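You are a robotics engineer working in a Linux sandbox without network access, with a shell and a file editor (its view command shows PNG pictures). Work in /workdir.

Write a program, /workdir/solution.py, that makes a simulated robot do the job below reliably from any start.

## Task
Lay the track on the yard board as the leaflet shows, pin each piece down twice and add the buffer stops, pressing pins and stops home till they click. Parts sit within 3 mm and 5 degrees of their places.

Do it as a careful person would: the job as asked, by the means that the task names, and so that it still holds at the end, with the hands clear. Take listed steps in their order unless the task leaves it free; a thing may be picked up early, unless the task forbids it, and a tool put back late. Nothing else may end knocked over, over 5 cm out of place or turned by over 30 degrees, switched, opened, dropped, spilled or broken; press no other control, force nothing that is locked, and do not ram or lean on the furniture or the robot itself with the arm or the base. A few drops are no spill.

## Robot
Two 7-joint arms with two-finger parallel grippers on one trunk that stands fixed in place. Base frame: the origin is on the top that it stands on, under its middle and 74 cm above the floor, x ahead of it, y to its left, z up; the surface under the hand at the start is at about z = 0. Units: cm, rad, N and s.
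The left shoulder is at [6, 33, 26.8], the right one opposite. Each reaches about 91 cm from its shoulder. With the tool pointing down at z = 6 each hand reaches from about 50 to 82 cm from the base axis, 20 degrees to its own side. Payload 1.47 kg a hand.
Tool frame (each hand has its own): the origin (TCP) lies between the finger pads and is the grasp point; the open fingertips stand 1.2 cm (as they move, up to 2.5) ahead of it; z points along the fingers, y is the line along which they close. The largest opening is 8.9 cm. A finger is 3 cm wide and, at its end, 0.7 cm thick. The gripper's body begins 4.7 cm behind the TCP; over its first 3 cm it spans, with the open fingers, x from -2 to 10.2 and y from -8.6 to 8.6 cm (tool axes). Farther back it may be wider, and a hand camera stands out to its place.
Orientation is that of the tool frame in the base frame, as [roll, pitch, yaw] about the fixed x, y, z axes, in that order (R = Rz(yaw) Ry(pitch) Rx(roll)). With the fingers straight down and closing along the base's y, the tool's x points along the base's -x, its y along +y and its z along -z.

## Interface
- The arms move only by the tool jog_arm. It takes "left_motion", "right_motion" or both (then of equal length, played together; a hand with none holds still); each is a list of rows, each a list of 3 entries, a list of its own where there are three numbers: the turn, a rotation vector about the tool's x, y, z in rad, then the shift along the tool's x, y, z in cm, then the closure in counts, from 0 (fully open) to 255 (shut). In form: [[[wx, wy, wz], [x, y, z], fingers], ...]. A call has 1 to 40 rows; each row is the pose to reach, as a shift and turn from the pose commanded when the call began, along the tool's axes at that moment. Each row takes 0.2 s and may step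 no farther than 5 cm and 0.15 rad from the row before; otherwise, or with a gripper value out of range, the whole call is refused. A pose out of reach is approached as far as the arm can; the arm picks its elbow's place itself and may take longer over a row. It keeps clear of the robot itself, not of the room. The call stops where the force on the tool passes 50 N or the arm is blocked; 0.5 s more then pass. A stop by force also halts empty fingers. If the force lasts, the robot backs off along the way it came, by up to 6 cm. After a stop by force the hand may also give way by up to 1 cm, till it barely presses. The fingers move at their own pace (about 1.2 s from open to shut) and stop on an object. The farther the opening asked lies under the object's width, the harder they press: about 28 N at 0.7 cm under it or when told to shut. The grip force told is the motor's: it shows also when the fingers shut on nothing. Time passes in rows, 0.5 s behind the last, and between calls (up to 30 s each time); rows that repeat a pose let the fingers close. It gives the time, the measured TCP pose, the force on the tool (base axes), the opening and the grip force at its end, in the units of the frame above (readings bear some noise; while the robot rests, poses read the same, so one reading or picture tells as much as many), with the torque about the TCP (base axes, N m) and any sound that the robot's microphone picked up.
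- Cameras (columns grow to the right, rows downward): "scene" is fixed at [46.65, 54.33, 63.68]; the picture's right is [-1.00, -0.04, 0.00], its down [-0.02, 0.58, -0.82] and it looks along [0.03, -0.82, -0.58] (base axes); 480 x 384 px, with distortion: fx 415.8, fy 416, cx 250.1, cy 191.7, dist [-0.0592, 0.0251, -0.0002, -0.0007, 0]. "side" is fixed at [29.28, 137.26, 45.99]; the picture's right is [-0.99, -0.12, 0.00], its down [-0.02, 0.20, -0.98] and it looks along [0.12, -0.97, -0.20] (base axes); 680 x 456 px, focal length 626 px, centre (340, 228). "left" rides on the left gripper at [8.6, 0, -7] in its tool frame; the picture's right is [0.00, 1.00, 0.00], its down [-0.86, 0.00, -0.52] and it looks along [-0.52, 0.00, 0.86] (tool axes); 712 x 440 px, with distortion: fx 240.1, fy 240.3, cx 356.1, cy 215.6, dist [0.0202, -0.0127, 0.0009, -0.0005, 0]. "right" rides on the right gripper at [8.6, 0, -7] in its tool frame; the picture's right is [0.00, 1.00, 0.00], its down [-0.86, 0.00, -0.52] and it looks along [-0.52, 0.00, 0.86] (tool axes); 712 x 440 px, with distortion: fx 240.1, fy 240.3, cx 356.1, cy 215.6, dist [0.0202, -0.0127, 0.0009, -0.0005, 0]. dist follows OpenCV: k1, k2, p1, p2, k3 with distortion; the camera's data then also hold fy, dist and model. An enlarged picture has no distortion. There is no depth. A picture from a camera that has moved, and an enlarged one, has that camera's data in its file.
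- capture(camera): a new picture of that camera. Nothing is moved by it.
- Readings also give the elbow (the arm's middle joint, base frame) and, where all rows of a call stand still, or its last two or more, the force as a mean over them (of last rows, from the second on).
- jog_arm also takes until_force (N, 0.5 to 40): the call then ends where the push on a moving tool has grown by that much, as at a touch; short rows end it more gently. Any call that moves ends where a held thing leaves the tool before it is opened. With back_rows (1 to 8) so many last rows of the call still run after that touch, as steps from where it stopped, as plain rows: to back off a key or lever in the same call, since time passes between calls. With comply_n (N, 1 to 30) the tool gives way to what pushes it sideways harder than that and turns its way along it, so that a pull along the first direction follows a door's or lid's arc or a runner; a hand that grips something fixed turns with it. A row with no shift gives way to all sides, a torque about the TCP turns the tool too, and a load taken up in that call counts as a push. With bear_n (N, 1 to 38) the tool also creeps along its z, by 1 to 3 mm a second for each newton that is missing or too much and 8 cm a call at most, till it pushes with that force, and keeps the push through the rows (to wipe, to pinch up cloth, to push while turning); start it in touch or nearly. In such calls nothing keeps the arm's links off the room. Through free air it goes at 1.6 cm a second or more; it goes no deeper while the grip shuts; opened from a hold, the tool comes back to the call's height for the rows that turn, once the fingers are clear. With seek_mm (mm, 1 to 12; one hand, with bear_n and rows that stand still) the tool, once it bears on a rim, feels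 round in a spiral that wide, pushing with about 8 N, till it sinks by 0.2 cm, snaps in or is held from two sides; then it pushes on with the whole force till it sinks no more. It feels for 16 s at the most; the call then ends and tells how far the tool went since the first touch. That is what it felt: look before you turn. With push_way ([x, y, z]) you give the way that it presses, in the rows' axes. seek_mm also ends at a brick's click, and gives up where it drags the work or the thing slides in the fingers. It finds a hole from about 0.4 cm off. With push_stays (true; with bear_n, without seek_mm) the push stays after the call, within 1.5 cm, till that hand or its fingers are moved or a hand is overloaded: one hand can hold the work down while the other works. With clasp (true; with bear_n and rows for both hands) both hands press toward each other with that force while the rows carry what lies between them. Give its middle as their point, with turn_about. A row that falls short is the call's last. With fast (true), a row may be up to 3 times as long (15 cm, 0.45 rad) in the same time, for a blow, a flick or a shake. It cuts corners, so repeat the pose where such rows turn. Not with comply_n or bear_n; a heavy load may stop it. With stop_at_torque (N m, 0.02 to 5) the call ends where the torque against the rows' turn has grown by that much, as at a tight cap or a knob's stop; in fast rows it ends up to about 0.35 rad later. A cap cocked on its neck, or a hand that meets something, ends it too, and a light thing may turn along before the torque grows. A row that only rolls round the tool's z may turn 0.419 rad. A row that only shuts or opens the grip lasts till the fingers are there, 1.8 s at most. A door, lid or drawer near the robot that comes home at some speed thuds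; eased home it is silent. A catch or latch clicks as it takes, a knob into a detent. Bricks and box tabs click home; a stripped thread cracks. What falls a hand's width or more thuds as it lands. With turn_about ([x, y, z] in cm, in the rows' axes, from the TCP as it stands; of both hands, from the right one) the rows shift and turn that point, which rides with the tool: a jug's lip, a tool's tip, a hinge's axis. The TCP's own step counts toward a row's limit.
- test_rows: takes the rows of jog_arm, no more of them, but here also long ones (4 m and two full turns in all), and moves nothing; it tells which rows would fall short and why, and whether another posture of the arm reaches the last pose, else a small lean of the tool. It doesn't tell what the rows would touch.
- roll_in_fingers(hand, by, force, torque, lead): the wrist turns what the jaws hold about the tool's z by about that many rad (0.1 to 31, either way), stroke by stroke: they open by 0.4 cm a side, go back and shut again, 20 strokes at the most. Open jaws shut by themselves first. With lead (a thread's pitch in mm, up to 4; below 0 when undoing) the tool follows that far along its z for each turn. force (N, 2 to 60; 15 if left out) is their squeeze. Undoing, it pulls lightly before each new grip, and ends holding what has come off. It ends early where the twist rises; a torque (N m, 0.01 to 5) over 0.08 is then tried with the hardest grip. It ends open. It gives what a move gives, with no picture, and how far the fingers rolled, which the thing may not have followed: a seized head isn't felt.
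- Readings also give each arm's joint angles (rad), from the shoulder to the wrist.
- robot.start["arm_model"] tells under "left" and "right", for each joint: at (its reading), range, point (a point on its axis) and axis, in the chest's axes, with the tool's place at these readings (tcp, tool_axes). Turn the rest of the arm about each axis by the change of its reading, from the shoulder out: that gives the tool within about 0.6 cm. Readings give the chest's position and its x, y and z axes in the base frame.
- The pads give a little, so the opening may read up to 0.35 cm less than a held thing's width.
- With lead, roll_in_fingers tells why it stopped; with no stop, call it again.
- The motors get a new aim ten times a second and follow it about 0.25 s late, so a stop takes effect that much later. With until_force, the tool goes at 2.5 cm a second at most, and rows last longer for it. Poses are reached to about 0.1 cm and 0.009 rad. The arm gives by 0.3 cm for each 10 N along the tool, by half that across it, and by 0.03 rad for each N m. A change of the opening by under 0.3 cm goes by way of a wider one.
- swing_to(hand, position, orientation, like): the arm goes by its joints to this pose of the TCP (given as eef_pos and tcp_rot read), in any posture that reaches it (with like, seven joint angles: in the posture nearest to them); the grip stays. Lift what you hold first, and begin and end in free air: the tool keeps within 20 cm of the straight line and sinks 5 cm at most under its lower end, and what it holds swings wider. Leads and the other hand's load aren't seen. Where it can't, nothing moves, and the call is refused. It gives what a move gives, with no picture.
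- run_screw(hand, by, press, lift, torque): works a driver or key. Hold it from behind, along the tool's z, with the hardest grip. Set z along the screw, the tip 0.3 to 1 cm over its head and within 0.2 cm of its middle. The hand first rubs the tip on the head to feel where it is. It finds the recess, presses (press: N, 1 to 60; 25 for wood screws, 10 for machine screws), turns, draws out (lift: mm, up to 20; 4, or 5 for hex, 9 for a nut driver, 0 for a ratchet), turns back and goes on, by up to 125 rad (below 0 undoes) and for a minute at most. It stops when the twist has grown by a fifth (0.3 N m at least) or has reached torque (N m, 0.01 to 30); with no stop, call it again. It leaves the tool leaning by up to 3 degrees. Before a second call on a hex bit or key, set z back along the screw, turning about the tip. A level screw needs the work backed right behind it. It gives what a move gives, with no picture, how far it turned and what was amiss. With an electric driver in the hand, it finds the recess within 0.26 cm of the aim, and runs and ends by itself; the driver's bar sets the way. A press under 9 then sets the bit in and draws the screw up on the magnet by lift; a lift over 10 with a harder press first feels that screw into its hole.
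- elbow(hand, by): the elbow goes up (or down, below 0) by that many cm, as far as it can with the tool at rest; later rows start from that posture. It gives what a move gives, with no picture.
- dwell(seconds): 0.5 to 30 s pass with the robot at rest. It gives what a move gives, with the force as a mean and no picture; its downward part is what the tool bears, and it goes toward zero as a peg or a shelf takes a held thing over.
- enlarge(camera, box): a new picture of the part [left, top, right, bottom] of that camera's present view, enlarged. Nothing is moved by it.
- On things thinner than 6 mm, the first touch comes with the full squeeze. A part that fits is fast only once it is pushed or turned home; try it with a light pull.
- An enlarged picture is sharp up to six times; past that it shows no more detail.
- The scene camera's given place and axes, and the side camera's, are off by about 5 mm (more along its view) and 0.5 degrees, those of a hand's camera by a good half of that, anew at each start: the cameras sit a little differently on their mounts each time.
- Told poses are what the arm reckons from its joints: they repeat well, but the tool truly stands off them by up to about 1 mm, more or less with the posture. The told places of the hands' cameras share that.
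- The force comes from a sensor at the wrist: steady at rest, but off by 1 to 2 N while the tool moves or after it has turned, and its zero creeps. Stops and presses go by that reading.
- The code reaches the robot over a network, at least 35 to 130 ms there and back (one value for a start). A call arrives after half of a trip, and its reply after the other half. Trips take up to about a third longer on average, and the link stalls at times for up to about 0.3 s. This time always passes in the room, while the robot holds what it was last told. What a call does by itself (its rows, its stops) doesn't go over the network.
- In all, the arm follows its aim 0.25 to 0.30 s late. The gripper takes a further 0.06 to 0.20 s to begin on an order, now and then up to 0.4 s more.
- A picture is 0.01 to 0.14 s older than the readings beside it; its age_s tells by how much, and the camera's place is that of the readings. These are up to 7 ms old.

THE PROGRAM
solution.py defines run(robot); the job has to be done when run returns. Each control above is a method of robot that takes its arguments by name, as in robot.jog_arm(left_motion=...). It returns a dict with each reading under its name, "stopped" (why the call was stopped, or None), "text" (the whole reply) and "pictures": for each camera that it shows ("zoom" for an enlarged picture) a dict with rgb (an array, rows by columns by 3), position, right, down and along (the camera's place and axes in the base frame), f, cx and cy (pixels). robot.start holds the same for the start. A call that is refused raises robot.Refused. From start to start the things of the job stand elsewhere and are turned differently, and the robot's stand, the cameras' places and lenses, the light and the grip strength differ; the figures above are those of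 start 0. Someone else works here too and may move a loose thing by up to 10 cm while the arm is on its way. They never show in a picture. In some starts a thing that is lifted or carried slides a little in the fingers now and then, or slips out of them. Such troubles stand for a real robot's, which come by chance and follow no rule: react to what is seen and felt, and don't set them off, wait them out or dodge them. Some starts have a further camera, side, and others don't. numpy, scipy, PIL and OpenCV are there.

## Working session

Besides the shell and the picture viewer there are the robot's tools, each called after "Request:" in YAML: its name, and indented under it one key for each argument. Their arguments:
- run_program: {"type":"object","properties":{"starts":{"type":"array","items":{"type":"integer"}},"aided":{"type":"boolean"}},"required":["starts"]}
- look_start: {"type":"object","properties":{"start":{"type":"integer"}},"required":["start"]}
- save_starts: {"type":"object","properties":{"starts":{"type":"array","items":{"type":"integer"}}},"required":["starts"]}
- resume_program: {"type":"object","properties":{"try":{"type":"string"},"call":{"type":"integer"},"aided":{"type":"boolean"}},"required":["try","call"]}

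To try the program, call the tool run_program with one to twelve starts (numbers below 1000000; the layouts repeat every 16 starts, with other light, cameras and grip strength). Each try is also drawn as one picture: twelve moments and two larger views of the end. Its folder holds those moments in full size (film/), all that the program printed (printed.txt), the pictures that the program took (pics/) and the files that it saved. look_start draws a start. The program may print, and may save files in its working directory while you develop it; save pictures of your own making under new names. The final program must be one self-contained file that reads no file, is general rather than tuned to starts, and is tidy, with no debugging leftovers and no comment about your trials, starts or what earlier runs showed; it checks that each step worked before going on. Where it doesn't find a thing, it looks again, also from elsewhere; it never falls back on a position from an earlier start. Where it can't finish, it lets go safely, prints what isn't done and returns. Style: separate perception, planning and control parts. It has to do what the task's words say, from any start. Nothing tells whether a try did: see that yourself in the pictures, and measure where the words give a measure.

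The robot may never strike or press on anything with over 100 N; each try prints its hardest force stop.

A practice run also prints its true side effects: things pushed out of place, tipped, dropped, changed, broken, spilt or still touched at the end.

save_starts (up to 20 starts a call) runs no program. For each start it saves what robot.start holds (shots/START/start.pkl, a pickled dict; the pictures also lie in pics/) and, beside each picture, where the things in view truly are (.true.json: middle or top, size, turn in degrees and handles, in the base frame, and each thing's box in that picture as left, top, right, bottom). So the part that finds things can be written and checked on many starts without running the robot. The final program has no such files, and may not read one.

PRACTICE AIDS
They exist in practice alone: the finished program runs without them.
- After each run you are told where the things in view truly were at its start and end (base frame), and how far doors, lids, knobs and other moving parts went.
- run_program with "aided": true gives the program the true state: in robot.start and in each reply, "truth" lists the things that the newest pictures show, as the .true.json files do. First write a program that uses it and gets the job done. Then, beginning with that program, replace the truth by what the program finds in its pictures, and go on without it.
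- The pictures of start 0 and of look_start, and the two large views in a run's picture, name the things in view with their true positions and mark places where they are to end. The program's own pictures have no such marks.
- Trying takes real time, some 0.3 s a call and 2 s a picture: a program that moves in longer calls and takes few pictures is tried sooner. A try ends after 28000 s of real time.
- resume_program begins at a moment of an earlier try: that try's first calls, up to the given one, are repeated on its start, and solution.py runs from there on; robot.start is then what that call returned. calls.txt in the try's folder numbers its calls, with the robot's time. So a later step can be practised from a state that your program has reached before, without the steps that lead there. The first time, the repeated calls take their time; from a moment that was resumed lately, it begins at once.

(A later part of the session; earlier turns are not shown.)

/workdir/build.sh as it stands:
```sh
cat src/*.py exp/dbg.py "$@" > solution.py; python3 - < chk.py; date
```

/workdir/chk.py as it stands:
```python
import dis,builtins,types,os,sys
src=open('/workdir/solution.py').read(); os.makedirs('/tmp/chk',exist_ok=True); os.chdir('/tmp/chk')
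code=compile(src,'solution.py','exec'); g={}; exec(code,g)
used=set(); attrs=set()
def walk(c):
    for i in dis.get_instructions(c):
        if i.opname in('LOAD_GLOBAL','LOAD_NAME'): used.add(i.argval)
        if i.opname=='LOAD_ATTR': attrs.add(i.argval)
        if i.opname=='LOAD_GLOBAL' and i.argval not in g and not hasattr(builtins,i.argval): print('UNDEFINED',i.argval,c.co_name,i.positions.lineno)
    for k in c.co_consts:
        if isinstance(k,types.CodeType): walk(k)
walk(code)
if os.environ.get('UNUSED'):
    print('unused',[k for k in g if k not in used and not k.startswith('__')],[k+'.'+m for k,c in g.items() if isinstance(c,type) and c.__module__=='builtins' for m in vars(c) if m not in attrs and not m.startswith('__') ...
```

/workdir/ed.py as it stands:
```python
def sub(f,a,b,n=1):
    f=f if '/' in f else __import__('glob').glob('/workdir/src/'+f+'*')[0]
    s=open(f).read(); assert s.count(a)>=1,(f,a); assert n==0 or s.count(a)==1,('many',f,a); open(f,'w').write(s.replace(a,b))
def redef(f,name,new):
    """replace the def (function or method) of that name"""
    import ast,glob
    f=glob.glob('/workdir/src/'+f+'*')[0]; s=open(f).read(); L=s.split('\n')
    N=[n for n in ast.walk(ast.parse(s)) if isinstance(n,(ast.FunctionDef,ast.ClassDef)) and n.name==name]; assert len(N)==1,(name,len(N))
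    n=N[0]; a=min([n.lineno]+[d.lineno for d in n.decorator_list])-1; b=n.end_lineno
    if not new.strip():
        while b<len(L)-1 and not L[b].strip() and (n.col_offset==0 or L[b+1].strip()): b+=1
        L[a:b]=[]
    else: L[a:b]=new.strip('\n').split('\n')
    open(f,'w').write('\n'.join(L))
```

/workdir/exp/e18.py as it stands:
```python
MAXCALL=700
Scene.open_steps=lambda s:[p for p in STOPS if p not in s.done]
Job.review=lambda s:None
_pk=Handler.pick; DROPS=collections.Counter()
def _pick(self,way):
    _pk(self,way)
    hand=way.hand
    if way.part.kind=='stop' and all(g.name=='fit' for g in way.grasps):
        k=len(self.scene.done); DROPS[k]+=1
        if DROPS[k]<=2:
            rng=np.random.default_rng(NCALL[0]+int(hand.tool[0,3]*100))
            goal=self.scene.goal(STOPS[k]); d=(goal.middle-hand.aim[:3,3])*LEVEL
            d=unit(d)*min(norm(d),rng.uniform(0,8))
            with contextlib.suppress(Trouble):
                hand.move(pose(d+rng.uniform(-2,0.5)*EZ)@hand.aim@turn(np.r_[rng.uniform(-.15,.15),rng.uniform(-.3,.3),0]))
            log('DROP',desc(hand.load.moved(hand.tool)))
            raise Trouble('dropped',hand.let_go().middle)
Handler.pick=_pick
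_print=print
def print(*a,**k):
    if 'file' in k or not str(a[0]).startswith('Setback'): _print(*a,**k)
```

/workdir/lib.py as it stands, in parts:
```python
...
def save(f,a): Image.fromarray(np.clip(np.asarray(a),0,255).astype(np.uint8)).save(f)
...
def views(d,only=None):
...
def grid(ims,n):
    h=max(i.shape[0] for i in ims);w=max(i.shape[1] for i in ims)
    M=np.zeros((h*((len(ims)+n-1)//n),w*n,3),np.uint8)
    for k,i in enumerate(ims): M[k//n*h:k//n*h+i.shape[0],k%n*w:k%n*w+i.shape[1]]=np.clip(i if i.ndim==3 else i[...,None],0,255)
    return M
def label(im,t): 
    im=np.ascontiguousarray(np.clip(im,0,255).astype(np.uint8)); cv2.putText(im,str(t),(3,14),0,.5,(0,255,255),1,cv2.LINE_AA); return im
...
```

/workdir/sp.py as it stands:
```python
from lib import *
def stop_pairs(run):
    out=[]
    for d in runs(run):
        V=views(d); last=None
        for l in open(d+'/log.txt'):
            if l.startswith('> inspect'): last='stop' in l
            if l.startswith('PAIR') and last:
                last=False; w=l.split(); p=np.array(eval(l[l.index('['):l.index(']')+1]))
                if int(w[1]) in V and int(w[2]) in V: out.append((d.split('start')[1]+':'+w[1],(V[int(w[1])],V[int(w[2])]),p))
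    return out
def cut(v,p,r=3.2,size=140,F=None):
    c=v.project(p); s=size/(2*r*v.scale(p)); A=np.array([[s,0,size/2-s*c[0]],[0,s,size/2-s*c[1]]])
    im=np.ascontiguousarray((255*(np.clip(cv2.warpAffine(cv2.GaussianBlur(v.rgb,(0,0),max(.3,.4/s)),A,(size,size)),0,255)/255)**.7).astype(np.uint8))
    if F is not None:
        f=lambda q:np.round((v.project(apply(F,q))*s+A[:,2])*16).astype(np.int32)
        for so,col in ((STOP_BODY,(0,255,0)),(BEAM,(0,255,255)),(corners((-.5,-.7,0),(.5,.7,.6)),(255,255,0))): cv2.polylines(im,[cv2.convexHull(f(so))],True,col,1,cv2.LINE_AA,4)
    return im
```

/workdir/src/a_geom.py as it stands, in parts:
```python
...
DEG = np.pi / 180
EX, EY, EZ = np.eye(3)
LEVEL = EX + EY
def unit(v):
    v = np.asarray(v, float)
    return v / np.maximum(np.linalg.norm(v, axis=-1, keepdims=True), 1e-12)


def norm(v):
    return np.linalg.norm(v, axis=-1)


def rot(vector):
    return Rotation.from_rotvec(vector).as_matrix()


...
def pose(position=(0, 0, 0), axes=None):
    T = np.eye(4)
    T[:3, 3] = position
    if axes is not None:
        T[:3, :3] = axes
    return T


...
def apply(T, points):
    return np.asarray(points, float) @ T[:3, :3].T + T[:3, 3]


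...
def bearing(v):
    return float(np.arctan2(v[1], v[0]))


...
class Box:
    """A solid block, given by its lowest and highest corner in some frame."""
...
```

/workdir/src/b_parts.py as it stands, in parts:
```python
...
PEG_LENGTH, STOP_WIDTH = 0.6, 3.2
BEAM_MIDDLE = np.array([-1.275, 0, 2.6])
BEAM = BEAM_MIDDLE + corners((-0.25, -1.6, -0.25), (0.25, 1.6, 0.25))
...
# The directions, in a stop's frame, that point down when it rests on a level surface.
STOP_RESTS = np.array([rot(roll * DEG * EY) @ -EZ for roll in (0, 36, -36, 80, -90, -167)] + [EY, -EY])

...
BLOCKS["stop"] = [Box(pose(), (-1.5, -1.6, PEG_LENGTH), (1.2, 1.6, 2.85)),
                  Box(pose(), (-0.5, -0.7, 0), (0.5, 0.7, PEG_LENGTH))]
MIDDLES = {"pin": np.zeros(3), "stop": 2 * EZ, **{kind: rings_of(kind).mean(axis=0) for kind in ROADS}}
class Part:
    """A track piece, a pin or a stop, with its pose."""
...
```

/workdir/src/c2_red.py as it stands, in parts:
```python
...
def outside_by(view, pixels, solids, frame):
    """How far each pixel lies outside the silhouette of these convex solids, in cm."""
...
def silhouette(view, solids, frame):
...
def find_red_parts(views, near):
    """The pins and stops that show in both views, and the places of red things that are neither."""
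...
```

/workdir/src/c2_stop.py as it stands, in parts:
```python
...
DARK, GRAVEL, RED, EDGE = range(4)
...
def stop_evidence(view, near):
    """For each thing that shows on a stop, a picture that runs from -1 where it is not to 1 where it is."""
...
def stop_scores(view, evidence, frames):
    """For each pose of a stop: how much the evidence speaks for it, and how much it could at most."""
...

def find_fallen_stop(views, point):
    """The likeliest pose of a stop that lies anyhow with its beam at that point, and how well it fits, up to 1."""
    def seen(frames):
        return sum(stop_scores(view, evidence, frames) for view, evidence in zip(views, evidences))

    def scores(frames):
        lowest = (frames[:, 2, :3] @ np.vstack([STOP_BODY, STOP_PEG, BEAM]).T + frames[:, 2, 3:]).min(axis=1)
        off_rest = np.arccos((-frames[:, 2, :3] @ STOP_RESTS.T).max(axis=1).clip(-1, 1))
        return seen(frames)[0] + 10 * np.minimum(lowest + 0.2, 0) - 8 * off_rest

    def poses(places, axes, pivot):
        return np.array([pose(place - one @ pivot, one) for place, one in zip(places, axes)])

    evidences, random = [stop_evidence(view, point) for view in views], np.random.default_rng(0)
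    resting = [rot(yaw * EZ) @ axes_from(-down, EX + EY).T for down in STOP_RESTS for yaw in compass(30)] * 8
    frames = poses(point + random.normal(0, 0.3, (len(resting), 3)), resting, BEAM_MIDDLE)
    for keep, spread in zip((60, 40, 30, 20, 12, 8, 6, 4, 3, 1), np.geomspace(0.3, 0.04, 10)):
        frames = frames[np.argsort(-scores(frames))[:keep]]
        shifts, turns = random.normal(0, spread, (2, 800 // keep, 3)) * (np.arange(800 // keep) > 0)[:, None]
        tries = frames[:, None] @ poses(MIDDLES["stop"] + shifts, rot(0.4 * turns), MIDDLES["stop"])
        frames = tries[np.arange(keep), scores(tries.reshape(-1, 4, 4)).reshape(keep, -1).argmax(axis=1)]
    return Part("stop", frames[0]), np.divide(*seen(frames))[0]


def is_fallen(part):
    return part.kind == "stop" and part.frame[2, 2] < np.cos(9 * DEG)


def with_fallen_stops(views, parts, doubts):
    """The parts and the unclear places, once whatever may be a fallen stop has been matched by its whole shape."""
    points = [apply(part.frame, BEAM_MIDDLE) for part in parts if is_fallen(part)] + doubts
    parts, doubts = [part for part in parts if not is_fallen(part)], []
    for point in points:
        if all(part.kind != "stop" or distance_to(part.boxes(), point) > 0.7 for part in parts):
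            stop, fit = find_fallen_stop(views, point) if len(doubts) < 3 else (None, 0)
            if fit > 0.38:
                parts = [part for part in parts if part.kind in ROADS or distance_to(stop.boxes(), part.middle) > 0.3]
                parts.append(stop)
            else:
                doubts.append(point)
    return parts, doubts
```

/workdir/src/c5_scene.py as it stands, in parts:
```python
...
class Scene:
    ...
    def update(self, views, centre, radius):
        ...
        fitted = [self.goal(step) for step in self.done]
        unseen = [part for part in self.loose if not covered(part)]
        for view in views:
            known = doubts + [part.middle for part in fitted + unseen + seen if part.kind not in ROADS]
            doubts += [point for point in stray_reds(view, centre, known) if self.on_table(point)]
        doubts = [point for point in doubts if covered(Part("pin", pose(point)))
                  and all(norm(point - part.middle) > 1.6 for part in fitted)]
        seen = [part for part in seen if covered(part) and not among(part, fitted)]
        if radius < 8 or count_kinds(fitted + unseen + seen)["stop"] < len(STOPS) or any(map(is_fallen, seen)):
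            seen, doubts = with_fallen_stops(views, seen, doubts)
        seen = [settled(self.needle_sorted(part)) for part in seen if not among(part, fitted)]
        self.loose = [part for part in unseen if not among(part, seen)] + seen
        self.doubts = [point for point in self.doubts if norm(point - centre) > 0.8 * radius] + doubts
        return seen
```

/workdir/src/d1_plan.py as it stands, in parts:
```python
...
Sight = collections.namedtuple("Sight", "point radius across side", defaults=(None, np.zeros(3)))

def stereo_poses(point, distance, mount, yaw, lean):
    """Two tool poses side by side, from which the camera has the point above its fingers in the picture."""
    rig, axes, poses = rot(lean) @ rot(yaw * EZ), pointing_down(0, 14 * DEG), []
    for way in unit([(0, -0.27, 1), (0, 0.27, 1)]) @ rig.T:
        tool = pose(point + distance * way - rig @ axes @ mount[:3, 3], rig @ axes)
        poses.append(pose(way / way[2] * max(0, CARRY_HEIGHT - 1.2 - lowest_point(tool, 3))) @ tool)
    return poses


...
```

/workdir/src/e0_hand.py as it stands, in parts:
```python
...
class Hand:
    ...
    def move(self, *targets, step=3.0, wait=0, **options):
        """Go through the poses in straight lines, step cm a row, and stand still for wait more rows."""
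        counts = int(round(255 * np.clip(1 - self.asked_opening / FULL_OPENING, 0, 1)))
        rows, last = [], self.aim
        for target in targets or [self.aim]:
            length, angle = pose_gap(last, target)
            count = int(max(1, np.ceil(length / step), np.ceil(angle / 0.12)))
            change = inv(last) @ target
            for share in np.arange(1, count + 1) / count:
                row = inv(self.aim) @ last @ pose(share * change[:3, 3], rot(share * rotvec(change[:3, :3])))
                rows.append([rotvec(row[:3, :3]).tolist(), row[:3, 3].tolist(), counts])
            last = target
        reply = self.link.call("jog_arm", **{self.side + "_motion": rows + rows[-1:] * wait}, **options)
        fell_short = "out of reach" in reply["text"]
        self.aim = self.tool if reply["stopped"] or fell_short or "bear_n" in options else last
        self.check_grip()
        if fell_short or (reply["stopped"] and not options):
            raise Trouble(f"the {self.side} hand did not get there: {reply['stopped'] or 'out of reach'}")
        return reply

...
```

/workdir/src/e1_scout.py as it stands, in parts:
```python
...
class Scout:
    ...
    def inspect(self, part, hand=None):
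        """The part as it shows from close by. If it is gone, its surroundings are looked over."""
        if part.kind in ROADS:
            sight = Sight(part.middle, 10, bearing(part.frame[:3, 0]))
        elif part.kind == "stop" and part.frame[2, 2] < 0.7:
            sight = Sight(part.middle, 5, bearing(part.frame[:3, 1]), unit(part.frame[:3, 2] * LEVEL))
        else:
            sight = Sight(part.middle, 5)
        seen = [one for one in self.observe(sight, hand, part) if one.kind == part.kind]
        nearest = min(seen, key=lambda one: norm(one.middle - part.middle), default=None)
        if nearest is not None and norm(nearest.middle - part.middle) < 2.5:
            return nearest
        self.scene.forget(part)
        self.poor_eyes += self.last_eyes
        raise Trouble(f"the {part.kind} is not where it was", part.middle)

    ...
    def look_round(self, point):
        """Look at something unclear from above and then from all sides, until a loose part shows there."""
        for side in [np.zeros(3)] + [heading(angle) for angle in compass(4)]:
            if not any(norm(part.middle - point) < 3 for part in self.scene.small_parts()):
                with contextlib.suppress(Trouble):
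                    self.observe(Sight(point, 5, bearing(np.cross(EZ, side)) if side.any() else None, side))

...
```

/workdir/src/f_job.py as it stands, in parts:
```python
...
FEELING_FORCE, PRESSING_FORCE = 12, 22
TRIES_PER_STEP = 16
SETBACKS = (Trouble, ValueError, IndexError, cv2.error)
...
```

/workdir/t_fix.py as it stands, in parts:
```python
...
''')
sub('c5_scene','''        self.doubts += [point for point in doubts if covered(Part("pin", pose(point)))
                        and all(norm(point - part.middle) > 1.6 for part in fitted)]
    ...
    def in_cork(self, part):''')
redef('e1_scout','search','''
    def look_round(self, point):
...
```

```bash
cd /workdir && python3 - <<'EOF'
from ed import *
sub('c2_stop','''    return Part("stop", frames[0]), np.divide(*seen(frames))[0]
''','''    overhang = np.concatenate([red_overhang(view, evidence[RED] > 0, frames[0])
                               for view, evidence in zip(views, evidences)])
    is_stop = np.divide(*seen(frames))[0] > 0.36 and np.sum(overhang < 0.1) > 0.85 * len(overhang)
    return Part("stop", frames[0]) if is_stop else None
''')
sub('c2_stop','''def find_fallen_stop(views, point):
    """The likeliest pose of a stop that lies anyhow with its beam at that point, and how well it fits, up to 1."""''','''def red_overhang(view, red, stop):
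    """How far outside the beam each pixel lies, of the red patches that touch it."""
    labels = ndimage.label(red)[0]
    touching = red & np.isin(labels, labels[silhouette(view, [BEAM], stop)])
    return outside_by(view, np.argwhere(touching)[:, ::-1], [BEAM], stop)


def find_fallen_stop(views, point):
    """The stop that lies anyhow with its beam at about that point, or None."""''')
sub('c2_stop','''            stop, fit = find_fallen_stop(views, point) if len(doubts) < 3 else (None, 0)
            if fit > 0.38:
''','''            stop = find_fallen_stop(views, point) if len(doubts) < 3 else None
            if stop:
''')
sub('c5_scene','if radius < 8 or count_kinds','if count_kinds')
sub('d1_plan','''def stereo_poses(''','''def close_sight(point, side):
    return Sight(point, 5, bearing(np.cross(EZ, side)) if side.any() else None, unit(side * LEVEL))


def stereo_poses(''')
sub('e1_scout','''Sight(point, 5, bearing(np.cross(EZ, side)) if side.any() else None, side)''','close_sight(point, side)')
sub('e1_scout','''Sight(part.middle, 5, bearing(part.frame[:3, 1]), unit(part.frame[:3, 2] * LEVEL))''','close_sight(part.middle, apply(part.frame, BEAM_MIDDLE) - part.middle)')
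sub('b_parts','Box(pose(), (-0.5, -0.7, 0), (0.5, 0.7, PEG_LENGTH))','Box(pose(), (-0.5, -0.7, 0), (0.5, 0.7, PEG_LENGTH))')
sub('f_job','TRIES_PER_STEP = 16','TRIES_PER_STEP = 24')
EOF
awk 'length>120 {print FILENAME":"FNR": "length}' src/*.py; UNUSED=1 sh build.sh exp/e18.py
```

```text
unused [] []
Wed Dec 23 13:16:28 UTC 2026
```

Request:
run_program:
  starts: [109,2,7,12]
  aided: true

```text
start 109: the program ran to its end; ended at 1181 s after 616 calls; force stops 0; side effects: none; picture: runs/053_start109/film.png
truly, at the start (base frame, cm): yard board middle [43.9, -31.1, 1.6], turned 135.0 degrees; ballasted track point middle [48.2, -10.3, 1.8], turned 135.0 degrees; ballasted straight track middle [81.2, -36.9, 1.8], turned 137.0 degrees; ballasted straight track middle [67.0, -23.6, 1.8], turned 137.0 degrees; ballasted curved track middle [62.3, -28.8, 1.8], turned 137.0 degrees; ballasted straight track middle [76.5, -42.0, 1.8], turned 137.0 degrees; push pin middle [36.6, 15.9, 0.6], turned -162.0 degrees; push pin middle [42.1, 7.5, 0.6], turned -141.0 degrees; push pin middle [55.2, -4.5, 0.6], turned -174.0 degrees; push pin middle [62.3, -8.0, 0.6], turned -12.0 degrees; push pin middle [26.8, 15.6, 0.6], turned -66.0 degrees; push pin middle [20.2, 1.0, 0.6], turned 94.0 degrees; push pin middle [35.4, 5.5, 1.2], turned 178.0 degrees; push pin middle [22.7, 9.2, 0.6], turned -23.0 degrees; push pin middle [24.0, 14.8, 0.6], turned 42.0 degrees; push pin middle [52.8, -2.8, 0.6], turned -62.0 degrees
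truly, at the end (base frame, cm): yard board middle [43.8, -30.8, 1.6], turned 135.0 degrees; ballasted track point middle [48.2, -10.3, 1.8], turned 135.0 degrees; ballasted straight track middle [81.2, -36.9, 1.8], turned 137.0 degrees; ballasted straight track middle [67.0, -23.6, 1.8], turned 137.0 degrees; ballasted curved track middle [62.3, -28.8, 1.8], turned 137.0 degrees; ballasted straight track middle [76.5, -42.0, 1.8], turned 137.0 degrees; push pin middle [36.6, 15.9, 0.6], turned -162.0 degrees; push pin middle [42.1, 7.5, 0.6], turned -141.0 degrees; push pin middle [55.2, -4.5, 0.6], turned -174.0 degrees; push pin middle [62.3, -8.0, 0.6], turned -12.0 degrees; push pin middle [26.8, 15.6, 0.6], turned -66.0 degrees; push pin middle [20.2, 1.0, 0.6], turned 94.0 degrees; push pin middle [35.4, 5.5, 1.2], turned 178.0 degrees; push pin middle [22.7, 9.2, 0.6], turned -23.0 degrees; push pin middle [24.0, 14.8, 0.6], turned 42.0 degrees; push pin middle [52.8, -2.8, 0.6], turned -62.0 degrees
Done.
615 calls 15 troubles

start 2: the program ran to its end; ended at 690 s after 339 calls; force stops 0; side effects: none; picture: runs/053_start2/film.png
truly, at the start (base frame, cm): yard board middle [47.4, -41.7, 1.6], turned 135.0 degrees; ballasted track point middle [51.8, -20.9, 1.8], turned 135.0 degrees; ballasted straight track middle [84.7, -49.0, 1.8], turned 136.0 degrees; ballasted straight track middle [70.6, -35.6, 1.8], turned 136.0 degrees; ballasted curved track middle [65.8, -40.7, 1.8], turned 136.0 degrees; ballasted straight track middle [79.9, -54.1, 1.8], turned 136.0 degrees; push pin middle [32.9, 8.7, 0.6], turned -14.0 degrees; push pin middle [15.0, -5.9, 0.6], turned -120.0 degrees; push pin middle [54.4, -10.7,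 0.6], turned -3.0 degrees; push pin middle [20.0, -19.9, 0.6], turned -101.0 degrees; push pin middle [25.8, -12.8, 0.6], turned -117.0 degrees; push pin middle [28.1, -9.7, 0.6], turned -167.0 degrees; push pin middle [59.4, -20.4, 1.2], turned 56.0 degrees; push pin middle [61.5, -27.3, 0.6], turned -117.0 degrees; push pin middle [28.5, 6.0, 0.6], turned -114.0 degrees; push pin middle [21.6, -9.4, 0.6], turned -65.0 degrees
truly, at the end (base frame, cm): yard board middle [47.4, -41.7, 1.6], turned 135.0 degrees; ballasted track point middle [51.8, -20.9, 1.8], turned 135.0 degrees; ballasted straight track middle [84.7, -49.0, 1.8], turned 136.0 degrees; ballasted straight track middle [70.6, -35.6, 1.8], turned 136.0 degrees; ballasted curved track middle [65.8, -40.7, 1.8], turned 136.0 degrees; ballasted straight track middle [79.9, -54.1, 1.8], turned 136.0 degrees; push pin middle [32.9, 8.7, 0.6], turned -14.0 degrees; push pin middle [15.0, -5.9, 0.6], turned -120.0 degrees; push pin middle [54.4, -10.7, 0.6], turned -3.0 degrees; push pin middle [19.8, -20.7, 0.6], turned -154.0 degrees; push pin middle [22.1, -21.7, 0.6], turned 75.0 degrees; push pin middle [27.2, -14.6, 0.6], turned 128.0 degrees; push pin middle [59.5, -20.2, 1.2], turned 56.0 degrees; push pin middle [61.5, -27.3, 0.6], turned -117.0 degrees; push pin middle [28.5, 6.0, 0.6], turned -114.0 degrees; push pin middle [21.6, -9.4, 0.6], turned -65.0 degrees
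Done.
339 calls 4 troubles

start 7: the program ran to its end; ended at 630 s after 324 calls; force stops 0; side effects: none; picture: runs/053_start7/film.png
truly, at the start (base frame, cm): yard board middle [47.4, -41.7, 1.6], turned 135.0 degrees; ballasted track point middle [51.8, -20.9, 1.8], turned 135.0 degrees; ballasted straight track middle [84.5, -49.1, 1.8], turned 131.0 degrees; ballasted straight track middle [71.9, -34.4, 1.8], turned 131.0 degrees; ballasted curved track middle [66.6, -38.9, 1.8], turned 131.0 degrees; ballasted straight track middle [79.2, -53.7, 1.8], turned 131.0 degrees; push pin middle [35.5, -15.4, 0.6], turned 30.0 degrees; push pin middle [60.6, -19.8, 1.2], turned -53.0 degrees; push pin middle [31.9, -13.2, 0.6], turned -135.0 degrees; push pin middle [47.4, -23.9, 1.2], turned 91.0 degrees; push pin middle [16.2, 0.1, 0.6], turned -127.0 degrees; push pin middle [18.9, -15.1, 0.6], turned 64.0 degrees; push pin middle [26.9, -3.5, 0.6], turned -122.0 degrees; push pin middle [48.5, -6.6, 0.6], turned 142.0 degrees; push pin middle [26.5, -14.9, 0.6], turned -20.0 degrees; push pin middle [14.2, -10.6, 0.6], turned -86.0 degrees
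truly, at the end (base frame, cm): yard board middle [47.4, -41.6, 1.6], turned 135.0 degrees; ballasted track point middle [51.8, -20.9, 1.8], turned 135.0 degrees; ballasted straight track middle [84.5, -49.1, 1.8], turned 131.0 degrees; ballasted straight track middle [71.9, -34.4, 1.8], turned 131.0 degrees; ballasted curved track middle [66.6, -38.9, 1.8], turned 131.0 degrees; ballasted straight track middle [79.2, -53.7, 1.8], turned 131.0 degrees; push pin middle [35.5, -15.4, 0.6], turned 30.0 degrees; push pin middle [60.6, -19.8, 1.2], turned -53.0 degrees; push pin middle [31.9, -13.2, 0.6], turned -135.0 degrees; push pin middle [47.4, -23.9, 1.2], turned 91.0 degrees; push pin middle [16.2, 0.1, 0.6], turned -127.0 degrees; push pin middle [18.9, -15.1, 0.6], turned 64.0 degrees; push pin middle [27.3, -3.1, 0.7], turned 178.0 degrees; push pin middle [48.5, -6.6, 0.6], turned 142.0 degrees; push pin middle [26.5, -14.9, 0.6], turned -20.0 degrees; push pin middle [14.2, -10.6, 0.6], turned -86.0 degrees
Done.
324 calls 4 troubles

start 12: the program ran to its end; ended at 611 s after 381 calls; force stops 0; side effects: none; picture: runs/053_start12/film.png
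truly, at the start (base frame, cm): yard board middle [47.4, -41.7, 1.6], turned 135.0 degrees; ballasted track point middle [51.8, -20.9, 1.8], turned 135.0 degrees; ballasted straight track middle [85.4, -48.5, 1.8], turned 131.0 degrees; ballasted straight track middle [72.7, -33.8, 1.8], turned 131.0 degrees; ballasted curved track middle [67.4, -38.4, 1.8], turned 131.0 degrees; ballasted straight track middle [80.2, -53.1, 1.8], turned 131.0 degrees; push pin middle [47.6, -2.1, 0.6], turned 67.0 degrees; push pin middle [45.7, 0.1, 0.6], turned -64.0 degrees; push pin middle [49.5, -28.1, 1.2], turned 53.0 degrees; push pin middle [30.2, -4.3, 2.5], turned 18.0 degrees; push pin middle [21.1, -4.6, 0.6], turned -48.0 degrees; push pin middle [24.7, 6.1, 0.6], turned -10.0 degrees; push pin middle [48.3, -24.7, 1.2], turned -31.0 degrees; push pin middle [36.6, -13.9, 2.5], turned -117.0 degrees; push pin middle [39.1, -0.5, 1.5], turned 135.0 degrees; push pin middle [39.9, -3.4, 1.2], turned -11.0 degrees
truly, at the end (base frame, cm): yard board middle [47.4, -41.7, 1.6], turned 135.0 degrees; ballasted track point middle [51.8, -20.9, 1.8], turned 135.0 degrees; ballasted straight track middle [85.4, -48.5, 1.8], turned 131.0 degrees; ballasted straight track middle [72.7, -33.8, 1.8], turned 131.0 degrees; ballasted curved track middle [67.4, -38.4, 1.8], turned 131.0 degrees; ballasted straight track middle [80.2, -53.1, 1.8], turned 131.0 degrees; push pin middle [47.6, -2.1, 0.6], turned 67.0 degrees; push pin middle [45.7, 0.1, 0.6], turned -64.0 degrees; push pin middle [49.5, -28.1, 1.2], turned 53.0 degrees; push pin middle [30.2, -4.3, 2.5], turned 19.0 degrees; push pin middle [21.1, -4.6, 0.6], turned -48.0 degrees; push pin middle [24.7, 6.1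, 0.6], turned -10.0 degrees; push pin middle [48.3, -24.7, 1.2], turned -31.0 degrees; push pin middle [36.6, -13.9, 2.5], turned -117.0 degrees; push pin middle [39.1, -0.5, 1.5], turned 135.0 degrees; push pin middle [39.9, -3.4, 1.2], turned -11.0 degrees
Giving up: the stop does not go into its place
Not done: 1 x stop
381 calls 26 troubles
```

```bash
cd /workdir && W=95 ./sl 053_12 | grep -v "attempt dropped" | sed -n '5,22p'; echo; W=95 ./sl 053_109 | grep -v "attempt dropped" | tail -n +4; grep -c "heard: pop" runs/053_*/log.txt
```

```text
88:  (10.2 stop(47.93,-25.45,1.08|81,-88) right [('move', 4.6, 9.7)])
108:  (9.0 stop(34.16,-1.88,1.46|154,82) right [('move', 4.6, 8.2)])
130:  (7.0 stop(50.41,-10.51,1.70|46,-32) left [('move', 4.6, 6.7)])
151:  (1.3 stop(39.87,-6.96,2.00|-15,0) left [('fit', 4.6, 0.6)])
163: > push_in left 0.25
178:  (2.1 stop(44.87,-22.05,2.00|-165,0) right [('fit', 4.6, 0.0)])
186: DROP stop(39.62,-16.69,8.53|-165,-2)
198: !! 198 observe the right hand did not get there: out of reach
206: !! 206 observe the right hand did not get there: out of reach
214: !! 214 observe the right hand did not get there: out of reach
223: !! 223 observe the right hand did not get there: out of reach
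231: !! 231 observe the right hand did not get there: out of reach
239: !! 239 observe the right hand did not get there: out of reach
247: !! 247 observe the right hand did not get there: out of reach
256: !! 256 observe the right hand did not get there: out of reach
264: !! 264 observe the right hand did not get there: out of reach
272: !! 272 observe the right hand did not get there: out of reach
280: !! 280 observe the right hand did not get there: out of reach

69: !! 69 pick the stop has been moved
84:  (1.8 stop(40.96,0.17,2.00|-106,0) left [('fit', 4.6, 0.0)])
91: DROP stop(40.24,0.31,7.58|-106,3)
105:  (6.8 stop(32.96,-4.27,1.85|152,-0) left [('move', 4.6, 6.5)])
126:  (6.8 stop(33.14,-6.80,1.84|164,-3) left [('move', 4.6, 6.5)])
149:  (8.3 stop(29.38,-14.52,3.65|164,-6) right [('move', 4.6, 8.0)])
154: !! 154 pick the stop has been moved
167:  (3.0 stop(29.23,-14.83,4.10|164,0) left [('fit', 4.6, 0.0)])
174: !! 174 pick the left hand missed the stop
185:  (9.6 stop(29.23,-14.73,4.11|161,1) left [('move', 3.9, 9.5)])
206:  (2.3 stop(33.86,-14.27,4.10|164,0) left [('fit', 4.6, 0.0)])
215: > push_in left 0.25
230:  (9.9 stop(38.66,-2.72,1.15|-112,-89) right [('move', 4.6, 9.7)])
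250:  (6.8 stop(32.27,-2.91,1.71|166,-31) left [('move', 4.6, 6.5)])
274:  (0.8 stop(33.92,-7.03,2.00|-75,0) left [('fit', 4.6, 0.0)])
283: DROP stop(29.25,-5.19,6.55|-74,15)
298:  (18.9 stop(38.96,-1.60,0.55|-77,-13) left [('move', 4.6, 17.9)])
321:  (10.7 stop(35.89,-0.40,1.20|67,-89) left [('move', 4.6, 9.0)])
346:  (6.7 stop(35.24,-14.08,3.88|102,-31) left [('move', 4.6, 6.5)])
370:  (1.0 stop(32.84,-3.08,2.00|45,0) left [('fit', 4.6, 0.0)])
377: DROP stop(27.30,-3.80,7.67|44,-15)
419:  (1.2 stop(31.48,-6.75,1.83|174,-1) right [('fit', 4.6, 0.0)])
425: !! 425 pick the right hand missed the stop
435:  (7.3 stop(31.57,-6.65,2.00|174,0) right [('fit', 4.6, 0.0)])
442: !! 442 pick the right hand missed the stop
451:  (13.2 stop(31.52,-6.64,1.82|175,2) right [('fit', 4.6, 0.0)])
457: !! 457 pick the right hand missed the stop
466:  (19.2 stop(31.49,-6.54,1.83|176,1) right [('fit', 4.6, 0.0)])
472: !! 472 pick the right hand missed the stop
481:  (25.2 stop(31.49,-6.44,1.82|177,1) right [('fit', 4.6, 0.0)])
488: !! 488 pick the right hand missed the stop
498:  (9.3 stop(31.48,-6.64,1.90|178,-1) right [('move', 3.9, 9.0)])
504: !! 504 pick the fingers do not get down round the stop
517:  (6.6 stop(31.33,-6.47,1.85|177,1) right [('move', 4.6, 6.5)])
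536:  (2.5 stop(33.32,-7.41,2.00|165,0) right [('fit', 4.6, 1.5)])
542: !! 542 pick the right hand missed the stop
551:  (8.5 stop(33.31,-7.32,2.00|165,0) right [('fit', 4.6, 0.6)])
559: !! 559 attempt the stop has slid in the fingers
574:  (9.5 stop(30.99,-14.83,4.10|14,-2) left [('move', 4.6, 9.2)])
596:  (0.6 stop(34.95,0.85,2.00|-75,0) left [('fit', 4.6, 0.0)])
607: > push_in left 0.25
runs/053_start109/log.txt:0
runs/053_start12/log.txt:0
runs/053_start2/log.txt:0
runs/053_start7/log.txt:0
```

```bash
cd /workdir && W=330 ./lg 053_12 196 198 | grep '^#'; W=100 ./lg 053_109 422 425| grep '^#';  W=100 ./lg 053_109 540 542| grep '^#'; W=100 ./lg 053_109 171 174| grep '^#'; python3 - <<'EOF'
from lib import *
ns=[103,124,147,165,170,171,417,419,421,422,433,534,538,539,558,559]
V=views('runs/053_start109',ns)
save('v/a.png',grid([label(1.3*cv2.resize(V[n].rgb[:,136:576],None,fx=.55,fy=.55,interpolation=cv2.INTER_AREA),n) for n in V],7))
EOF
```

```text
# 196 swi r t364 [ 48.81 -13.9    7.91] F [-2.5  5.  -0.7] w 4.39   
# 197 pic r
# 198 jog r t366 [ 53.89 -22.06   7.97] F [-2.8  5.  -0.8] w 4.39   ['right hand out of reach, approached as far as the arm can: row 3 (row 3: the arm would meet the other arm; short by 0.9 cm and 0.0 rad)']
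# 422 pic r
# 423 jog r t848 [31.43 -6.81  3.27] F [0.1 0.2 1. ] w 4.6 uf  
# 424 jog r t849 [31.43 -6.78  3.24] F [ 0.   0.1 -0.1] w 3.84   
# 425 jog r t851 [31.43 -6.78  3.23] F [0.2 0.2 0.2] w 4.6   
# 540 jog r t1052 [33.35 -7.4   3.92] F [-0.1  0.  -0.2] w 4.56 uf  
# 541 jog r t1053 [33.39 -7.44  4.07] F [-1.6 -0.3  2.9] w 3.69   
# 542 jog r t1055 [33.34 -7.38  3.95] F [ 0.1  0.  -0.1] w 4.64   
# 171 pic l
# 172 jog l t352 [ 29.27 -14.88   5.56] F [-0.5  0.2 -0.1] w 4.56 uf  
# 173 jog l t354 [ 29.27 -14.88   5.57] F [-0.4  0.1  0.1] w 3.88   
# 174 jog l t356 [ 29.27 -14.88   5.56] F [-0.2 -0.1 -0.1] w 4.6   
```

View /workdir/v/a.png

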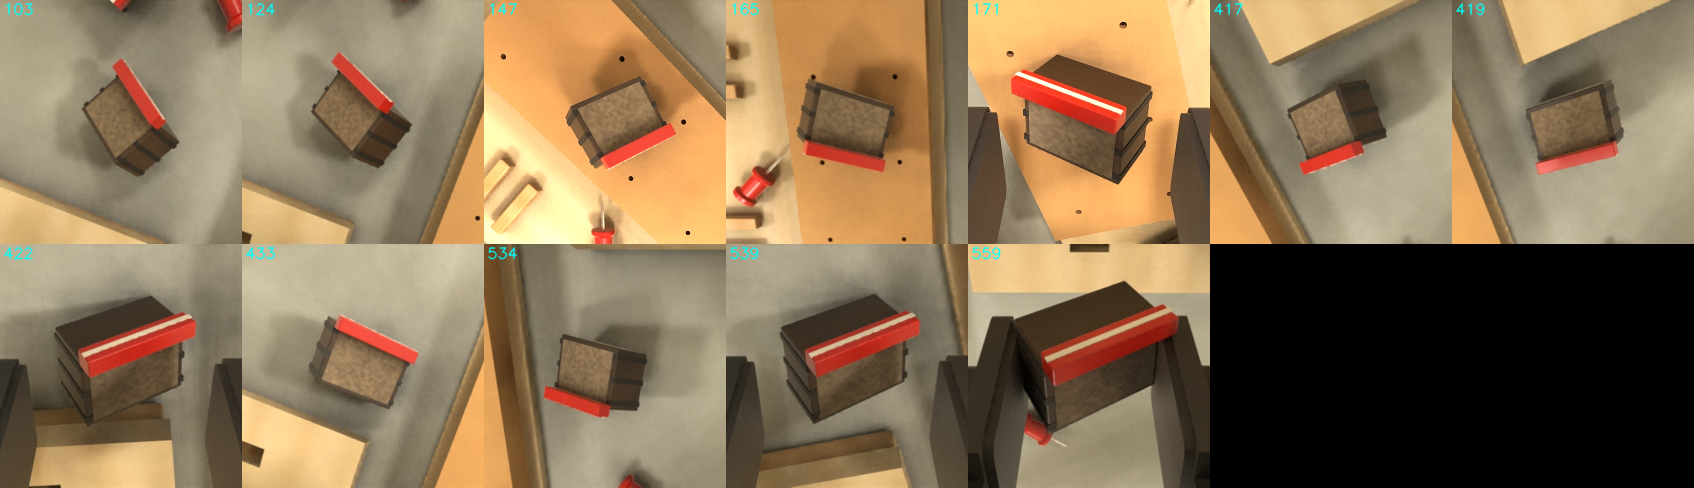

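```bash
cd /workdir && python3 - <<'EOF'
from ed import *
sub('b_parts','''STOP_RESTS = np.array([rot(roll * DEG * EY) @ -EZ for roll in (0, 36, -36, 80, -90, -167)] + [EY, -EY])''',
'''STOP_RESTS = np.array([rot(pitch * DEG * EY) @ -EZ for pitch in (0, 34, -34, 80, -90, -167)]
                      + [rot(roll * DEG * EX) @ -EZ for roll in (32, -32, 90, -90)])''')
sub('e0_hand','''        rows, last = [], self.aim
''','''        rows, last, posture = [], self.aim, self.posture
''')
sub('e0_hand','''        if fell_short or (reply["stopped"] and not options):
''','''        if fell_short or (reply["stopped"] and not options):
            self.planner.refused += [posture] * 3
''')
EOF
cat > t_fs5.py <<'EOF'
from sp import *
for run in ('052','053'):
  for n,vs,p in stop_pairs(run):
    a=[x for x in find_red_parts(vs,p)[0] if norm(x.middle-p)<3 and x.kind=='stop' and not is_fallen(x)]
    if a:
        q=apply(a[0].frame,BEAM_MIDDLE); ev=[stop_evidence(v,q) for v in vs]; f=lambda S:sum(stop_scores(v,e,S.frame[None]) for v,e in zip(vs,ev))[:,0]
        S=find_fallen_stop(vs,q); s=f(a[0])
        print(n,'%.2f'%(s[0]/s[1]),'None' if S is None else '%.0f° x%.2f'%(np.arccos(S.frame[2,2])/DEG,f(S)[0]/s[0]),end=' | ',flush=True)
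EOF
python3 t_fs5.py
```

```text
2:47 0.71 0° x1.03 | 2:91 0.69 6° x1.09 | 7:42 0.70 1° x1.02 | 7:64 0.66 5° x1.10 | 7:84 0.63 1° x1.02 | 7:125 0.67 2° x1.05 | 7:145 0.69 2° x1.04 | 7:165 0.67 2° x1.05 | 7:185 0.68 2° x1.04 | 7:206 0.68 2° x1.04 | 12:42 0.70 1° x1.03 | 12:64 0.67 1° x1.03 | 12:109 0.71 3° x1.05 | 12:219 0.69 2° x1.04 | 12:266 0.68 2° x1.06 | 109:42 0.65 0° x1.01 | 109:60 0.61 4° x1.06 | 109:85 0.68 2° x1.03 | 109:150 0.68 0° x1.02 | 109:271 0.66 1° x1.04 | 109:393 0.64 0° x1.02 | 2:47 0.63 2° x1.07 | 2:92 0.66 6° x1.13 | 2:136 0.67 2° x1.04 | 2:181 0.70 1° x1.01 | 2:228 0.67 3° x1.07 | 2:319 0.67 1° x1.01 | 7:42 0.70 1° x1.03 | 7:65 0.67 5° x1.09 | 7:130 0.69 1° x1.01 | 7:176 0.67 5° x1.13 | 7:220 0.67 0° x1.01 | 7:304 0.68 2° x1.03 | 12:42 0.69 1° x1.03 | 12:64 0.68 0° x1.02 | 12:149 0.67 2° x1.06 | 12:176 0.68 1° x1.05 | 109:42 0.66 0° x1.01 | 109:63 0.68 3° x1.03 | 109:82 0.69 0° x1.02 | 109:204 0.58 1° x1.03 | 109:272 0.68 1° x1.03 | 109:368 0.66 3° x1.09 | 109:594 0.70 0° x1.03 | 
```

```bash
cd /workdir && ls && wc -l src/*.py && cat build.sh && cat exp/e18.py
```

```text
build.sh
chk.py
cshow
ed.py
exp
jg
lg
lib.py
mont.py
pics
pl
rs.py
runs
sh.py
shots
show
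sl
snd
solution.py
solution_051.py
sp.py
src
src_bak_ctx5
src_bak_ctx6
src_bak_ctx7
start0
t_fix.py
t_fs.py
t_fs2.py
t_fs3.py
t_fs4.py
t_fs5.py
t_wrap.py
tb
tr.py
util.py
v
   152 src/a_geom.py
   143 src/b_parts.py
    72 src/c0_view.py
   143 src/c1_calib.py
   265 src/c2_red.py
   106 src/c2_stop.py
   110 src/c3_track.py
    96 src/c4_board.py
   211 src/c5_scene.py
    90 src/d0_kin.py
   197 src/d1_plan.py
   338 src/d2_grasp.py
   259 src/e0_hand.py
   173 src/e1_scout.py
   254 src/e2_handle.py
   258 src/f_job.py
  2867 total
cat src/*.py exp/dbg.py "$@" > solution.py; python3 - < chk.py; date
MAXCALL=700
Scene.open_steps=lambda s:[p for p in STOPS if p not in s.done]
Job.review=lambda s:None
_pk=Handler.pick; DROPS=collections.Counter()
def _pick(self,way):
    _pk(self,way)
    hand=way.hand
    if way.part.kind=='stop' and all(g.name=='fit' for g in way.grasps):
        k=len(self.scene.done); DROPS[k]+=1
        if DROPS[k]<=2:
            rng=np.random.default_rng(NCALL[0]+int(hand.tool[0,3]*100))
            goal=self.scene.goal(STOPS[k]); d=(goal.middle-hand.aim[:3,3])*LEVEL
            d=unit(d)*min(norm(d),rng.uniform(0,8))
            with contextlib.suppress(Trouble):
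                hand.move(pose(d+rng.uniform(-2,0.5)*EZ)@hand.aim@turn(np.r_[rng.uniform(-.15,.15),rng.uniform(-.3,.3),0]))
            log('DROP',desc(hand.load.moved(hand.tool)))
            raise Trouble('dropped',hand.let_go().middle)
Handler.pick=_pick
_print=print
def print(*a,**k):
    if 'file' in k or not str(a[0]).startswith('Setback'): _print(*a,**k)
```

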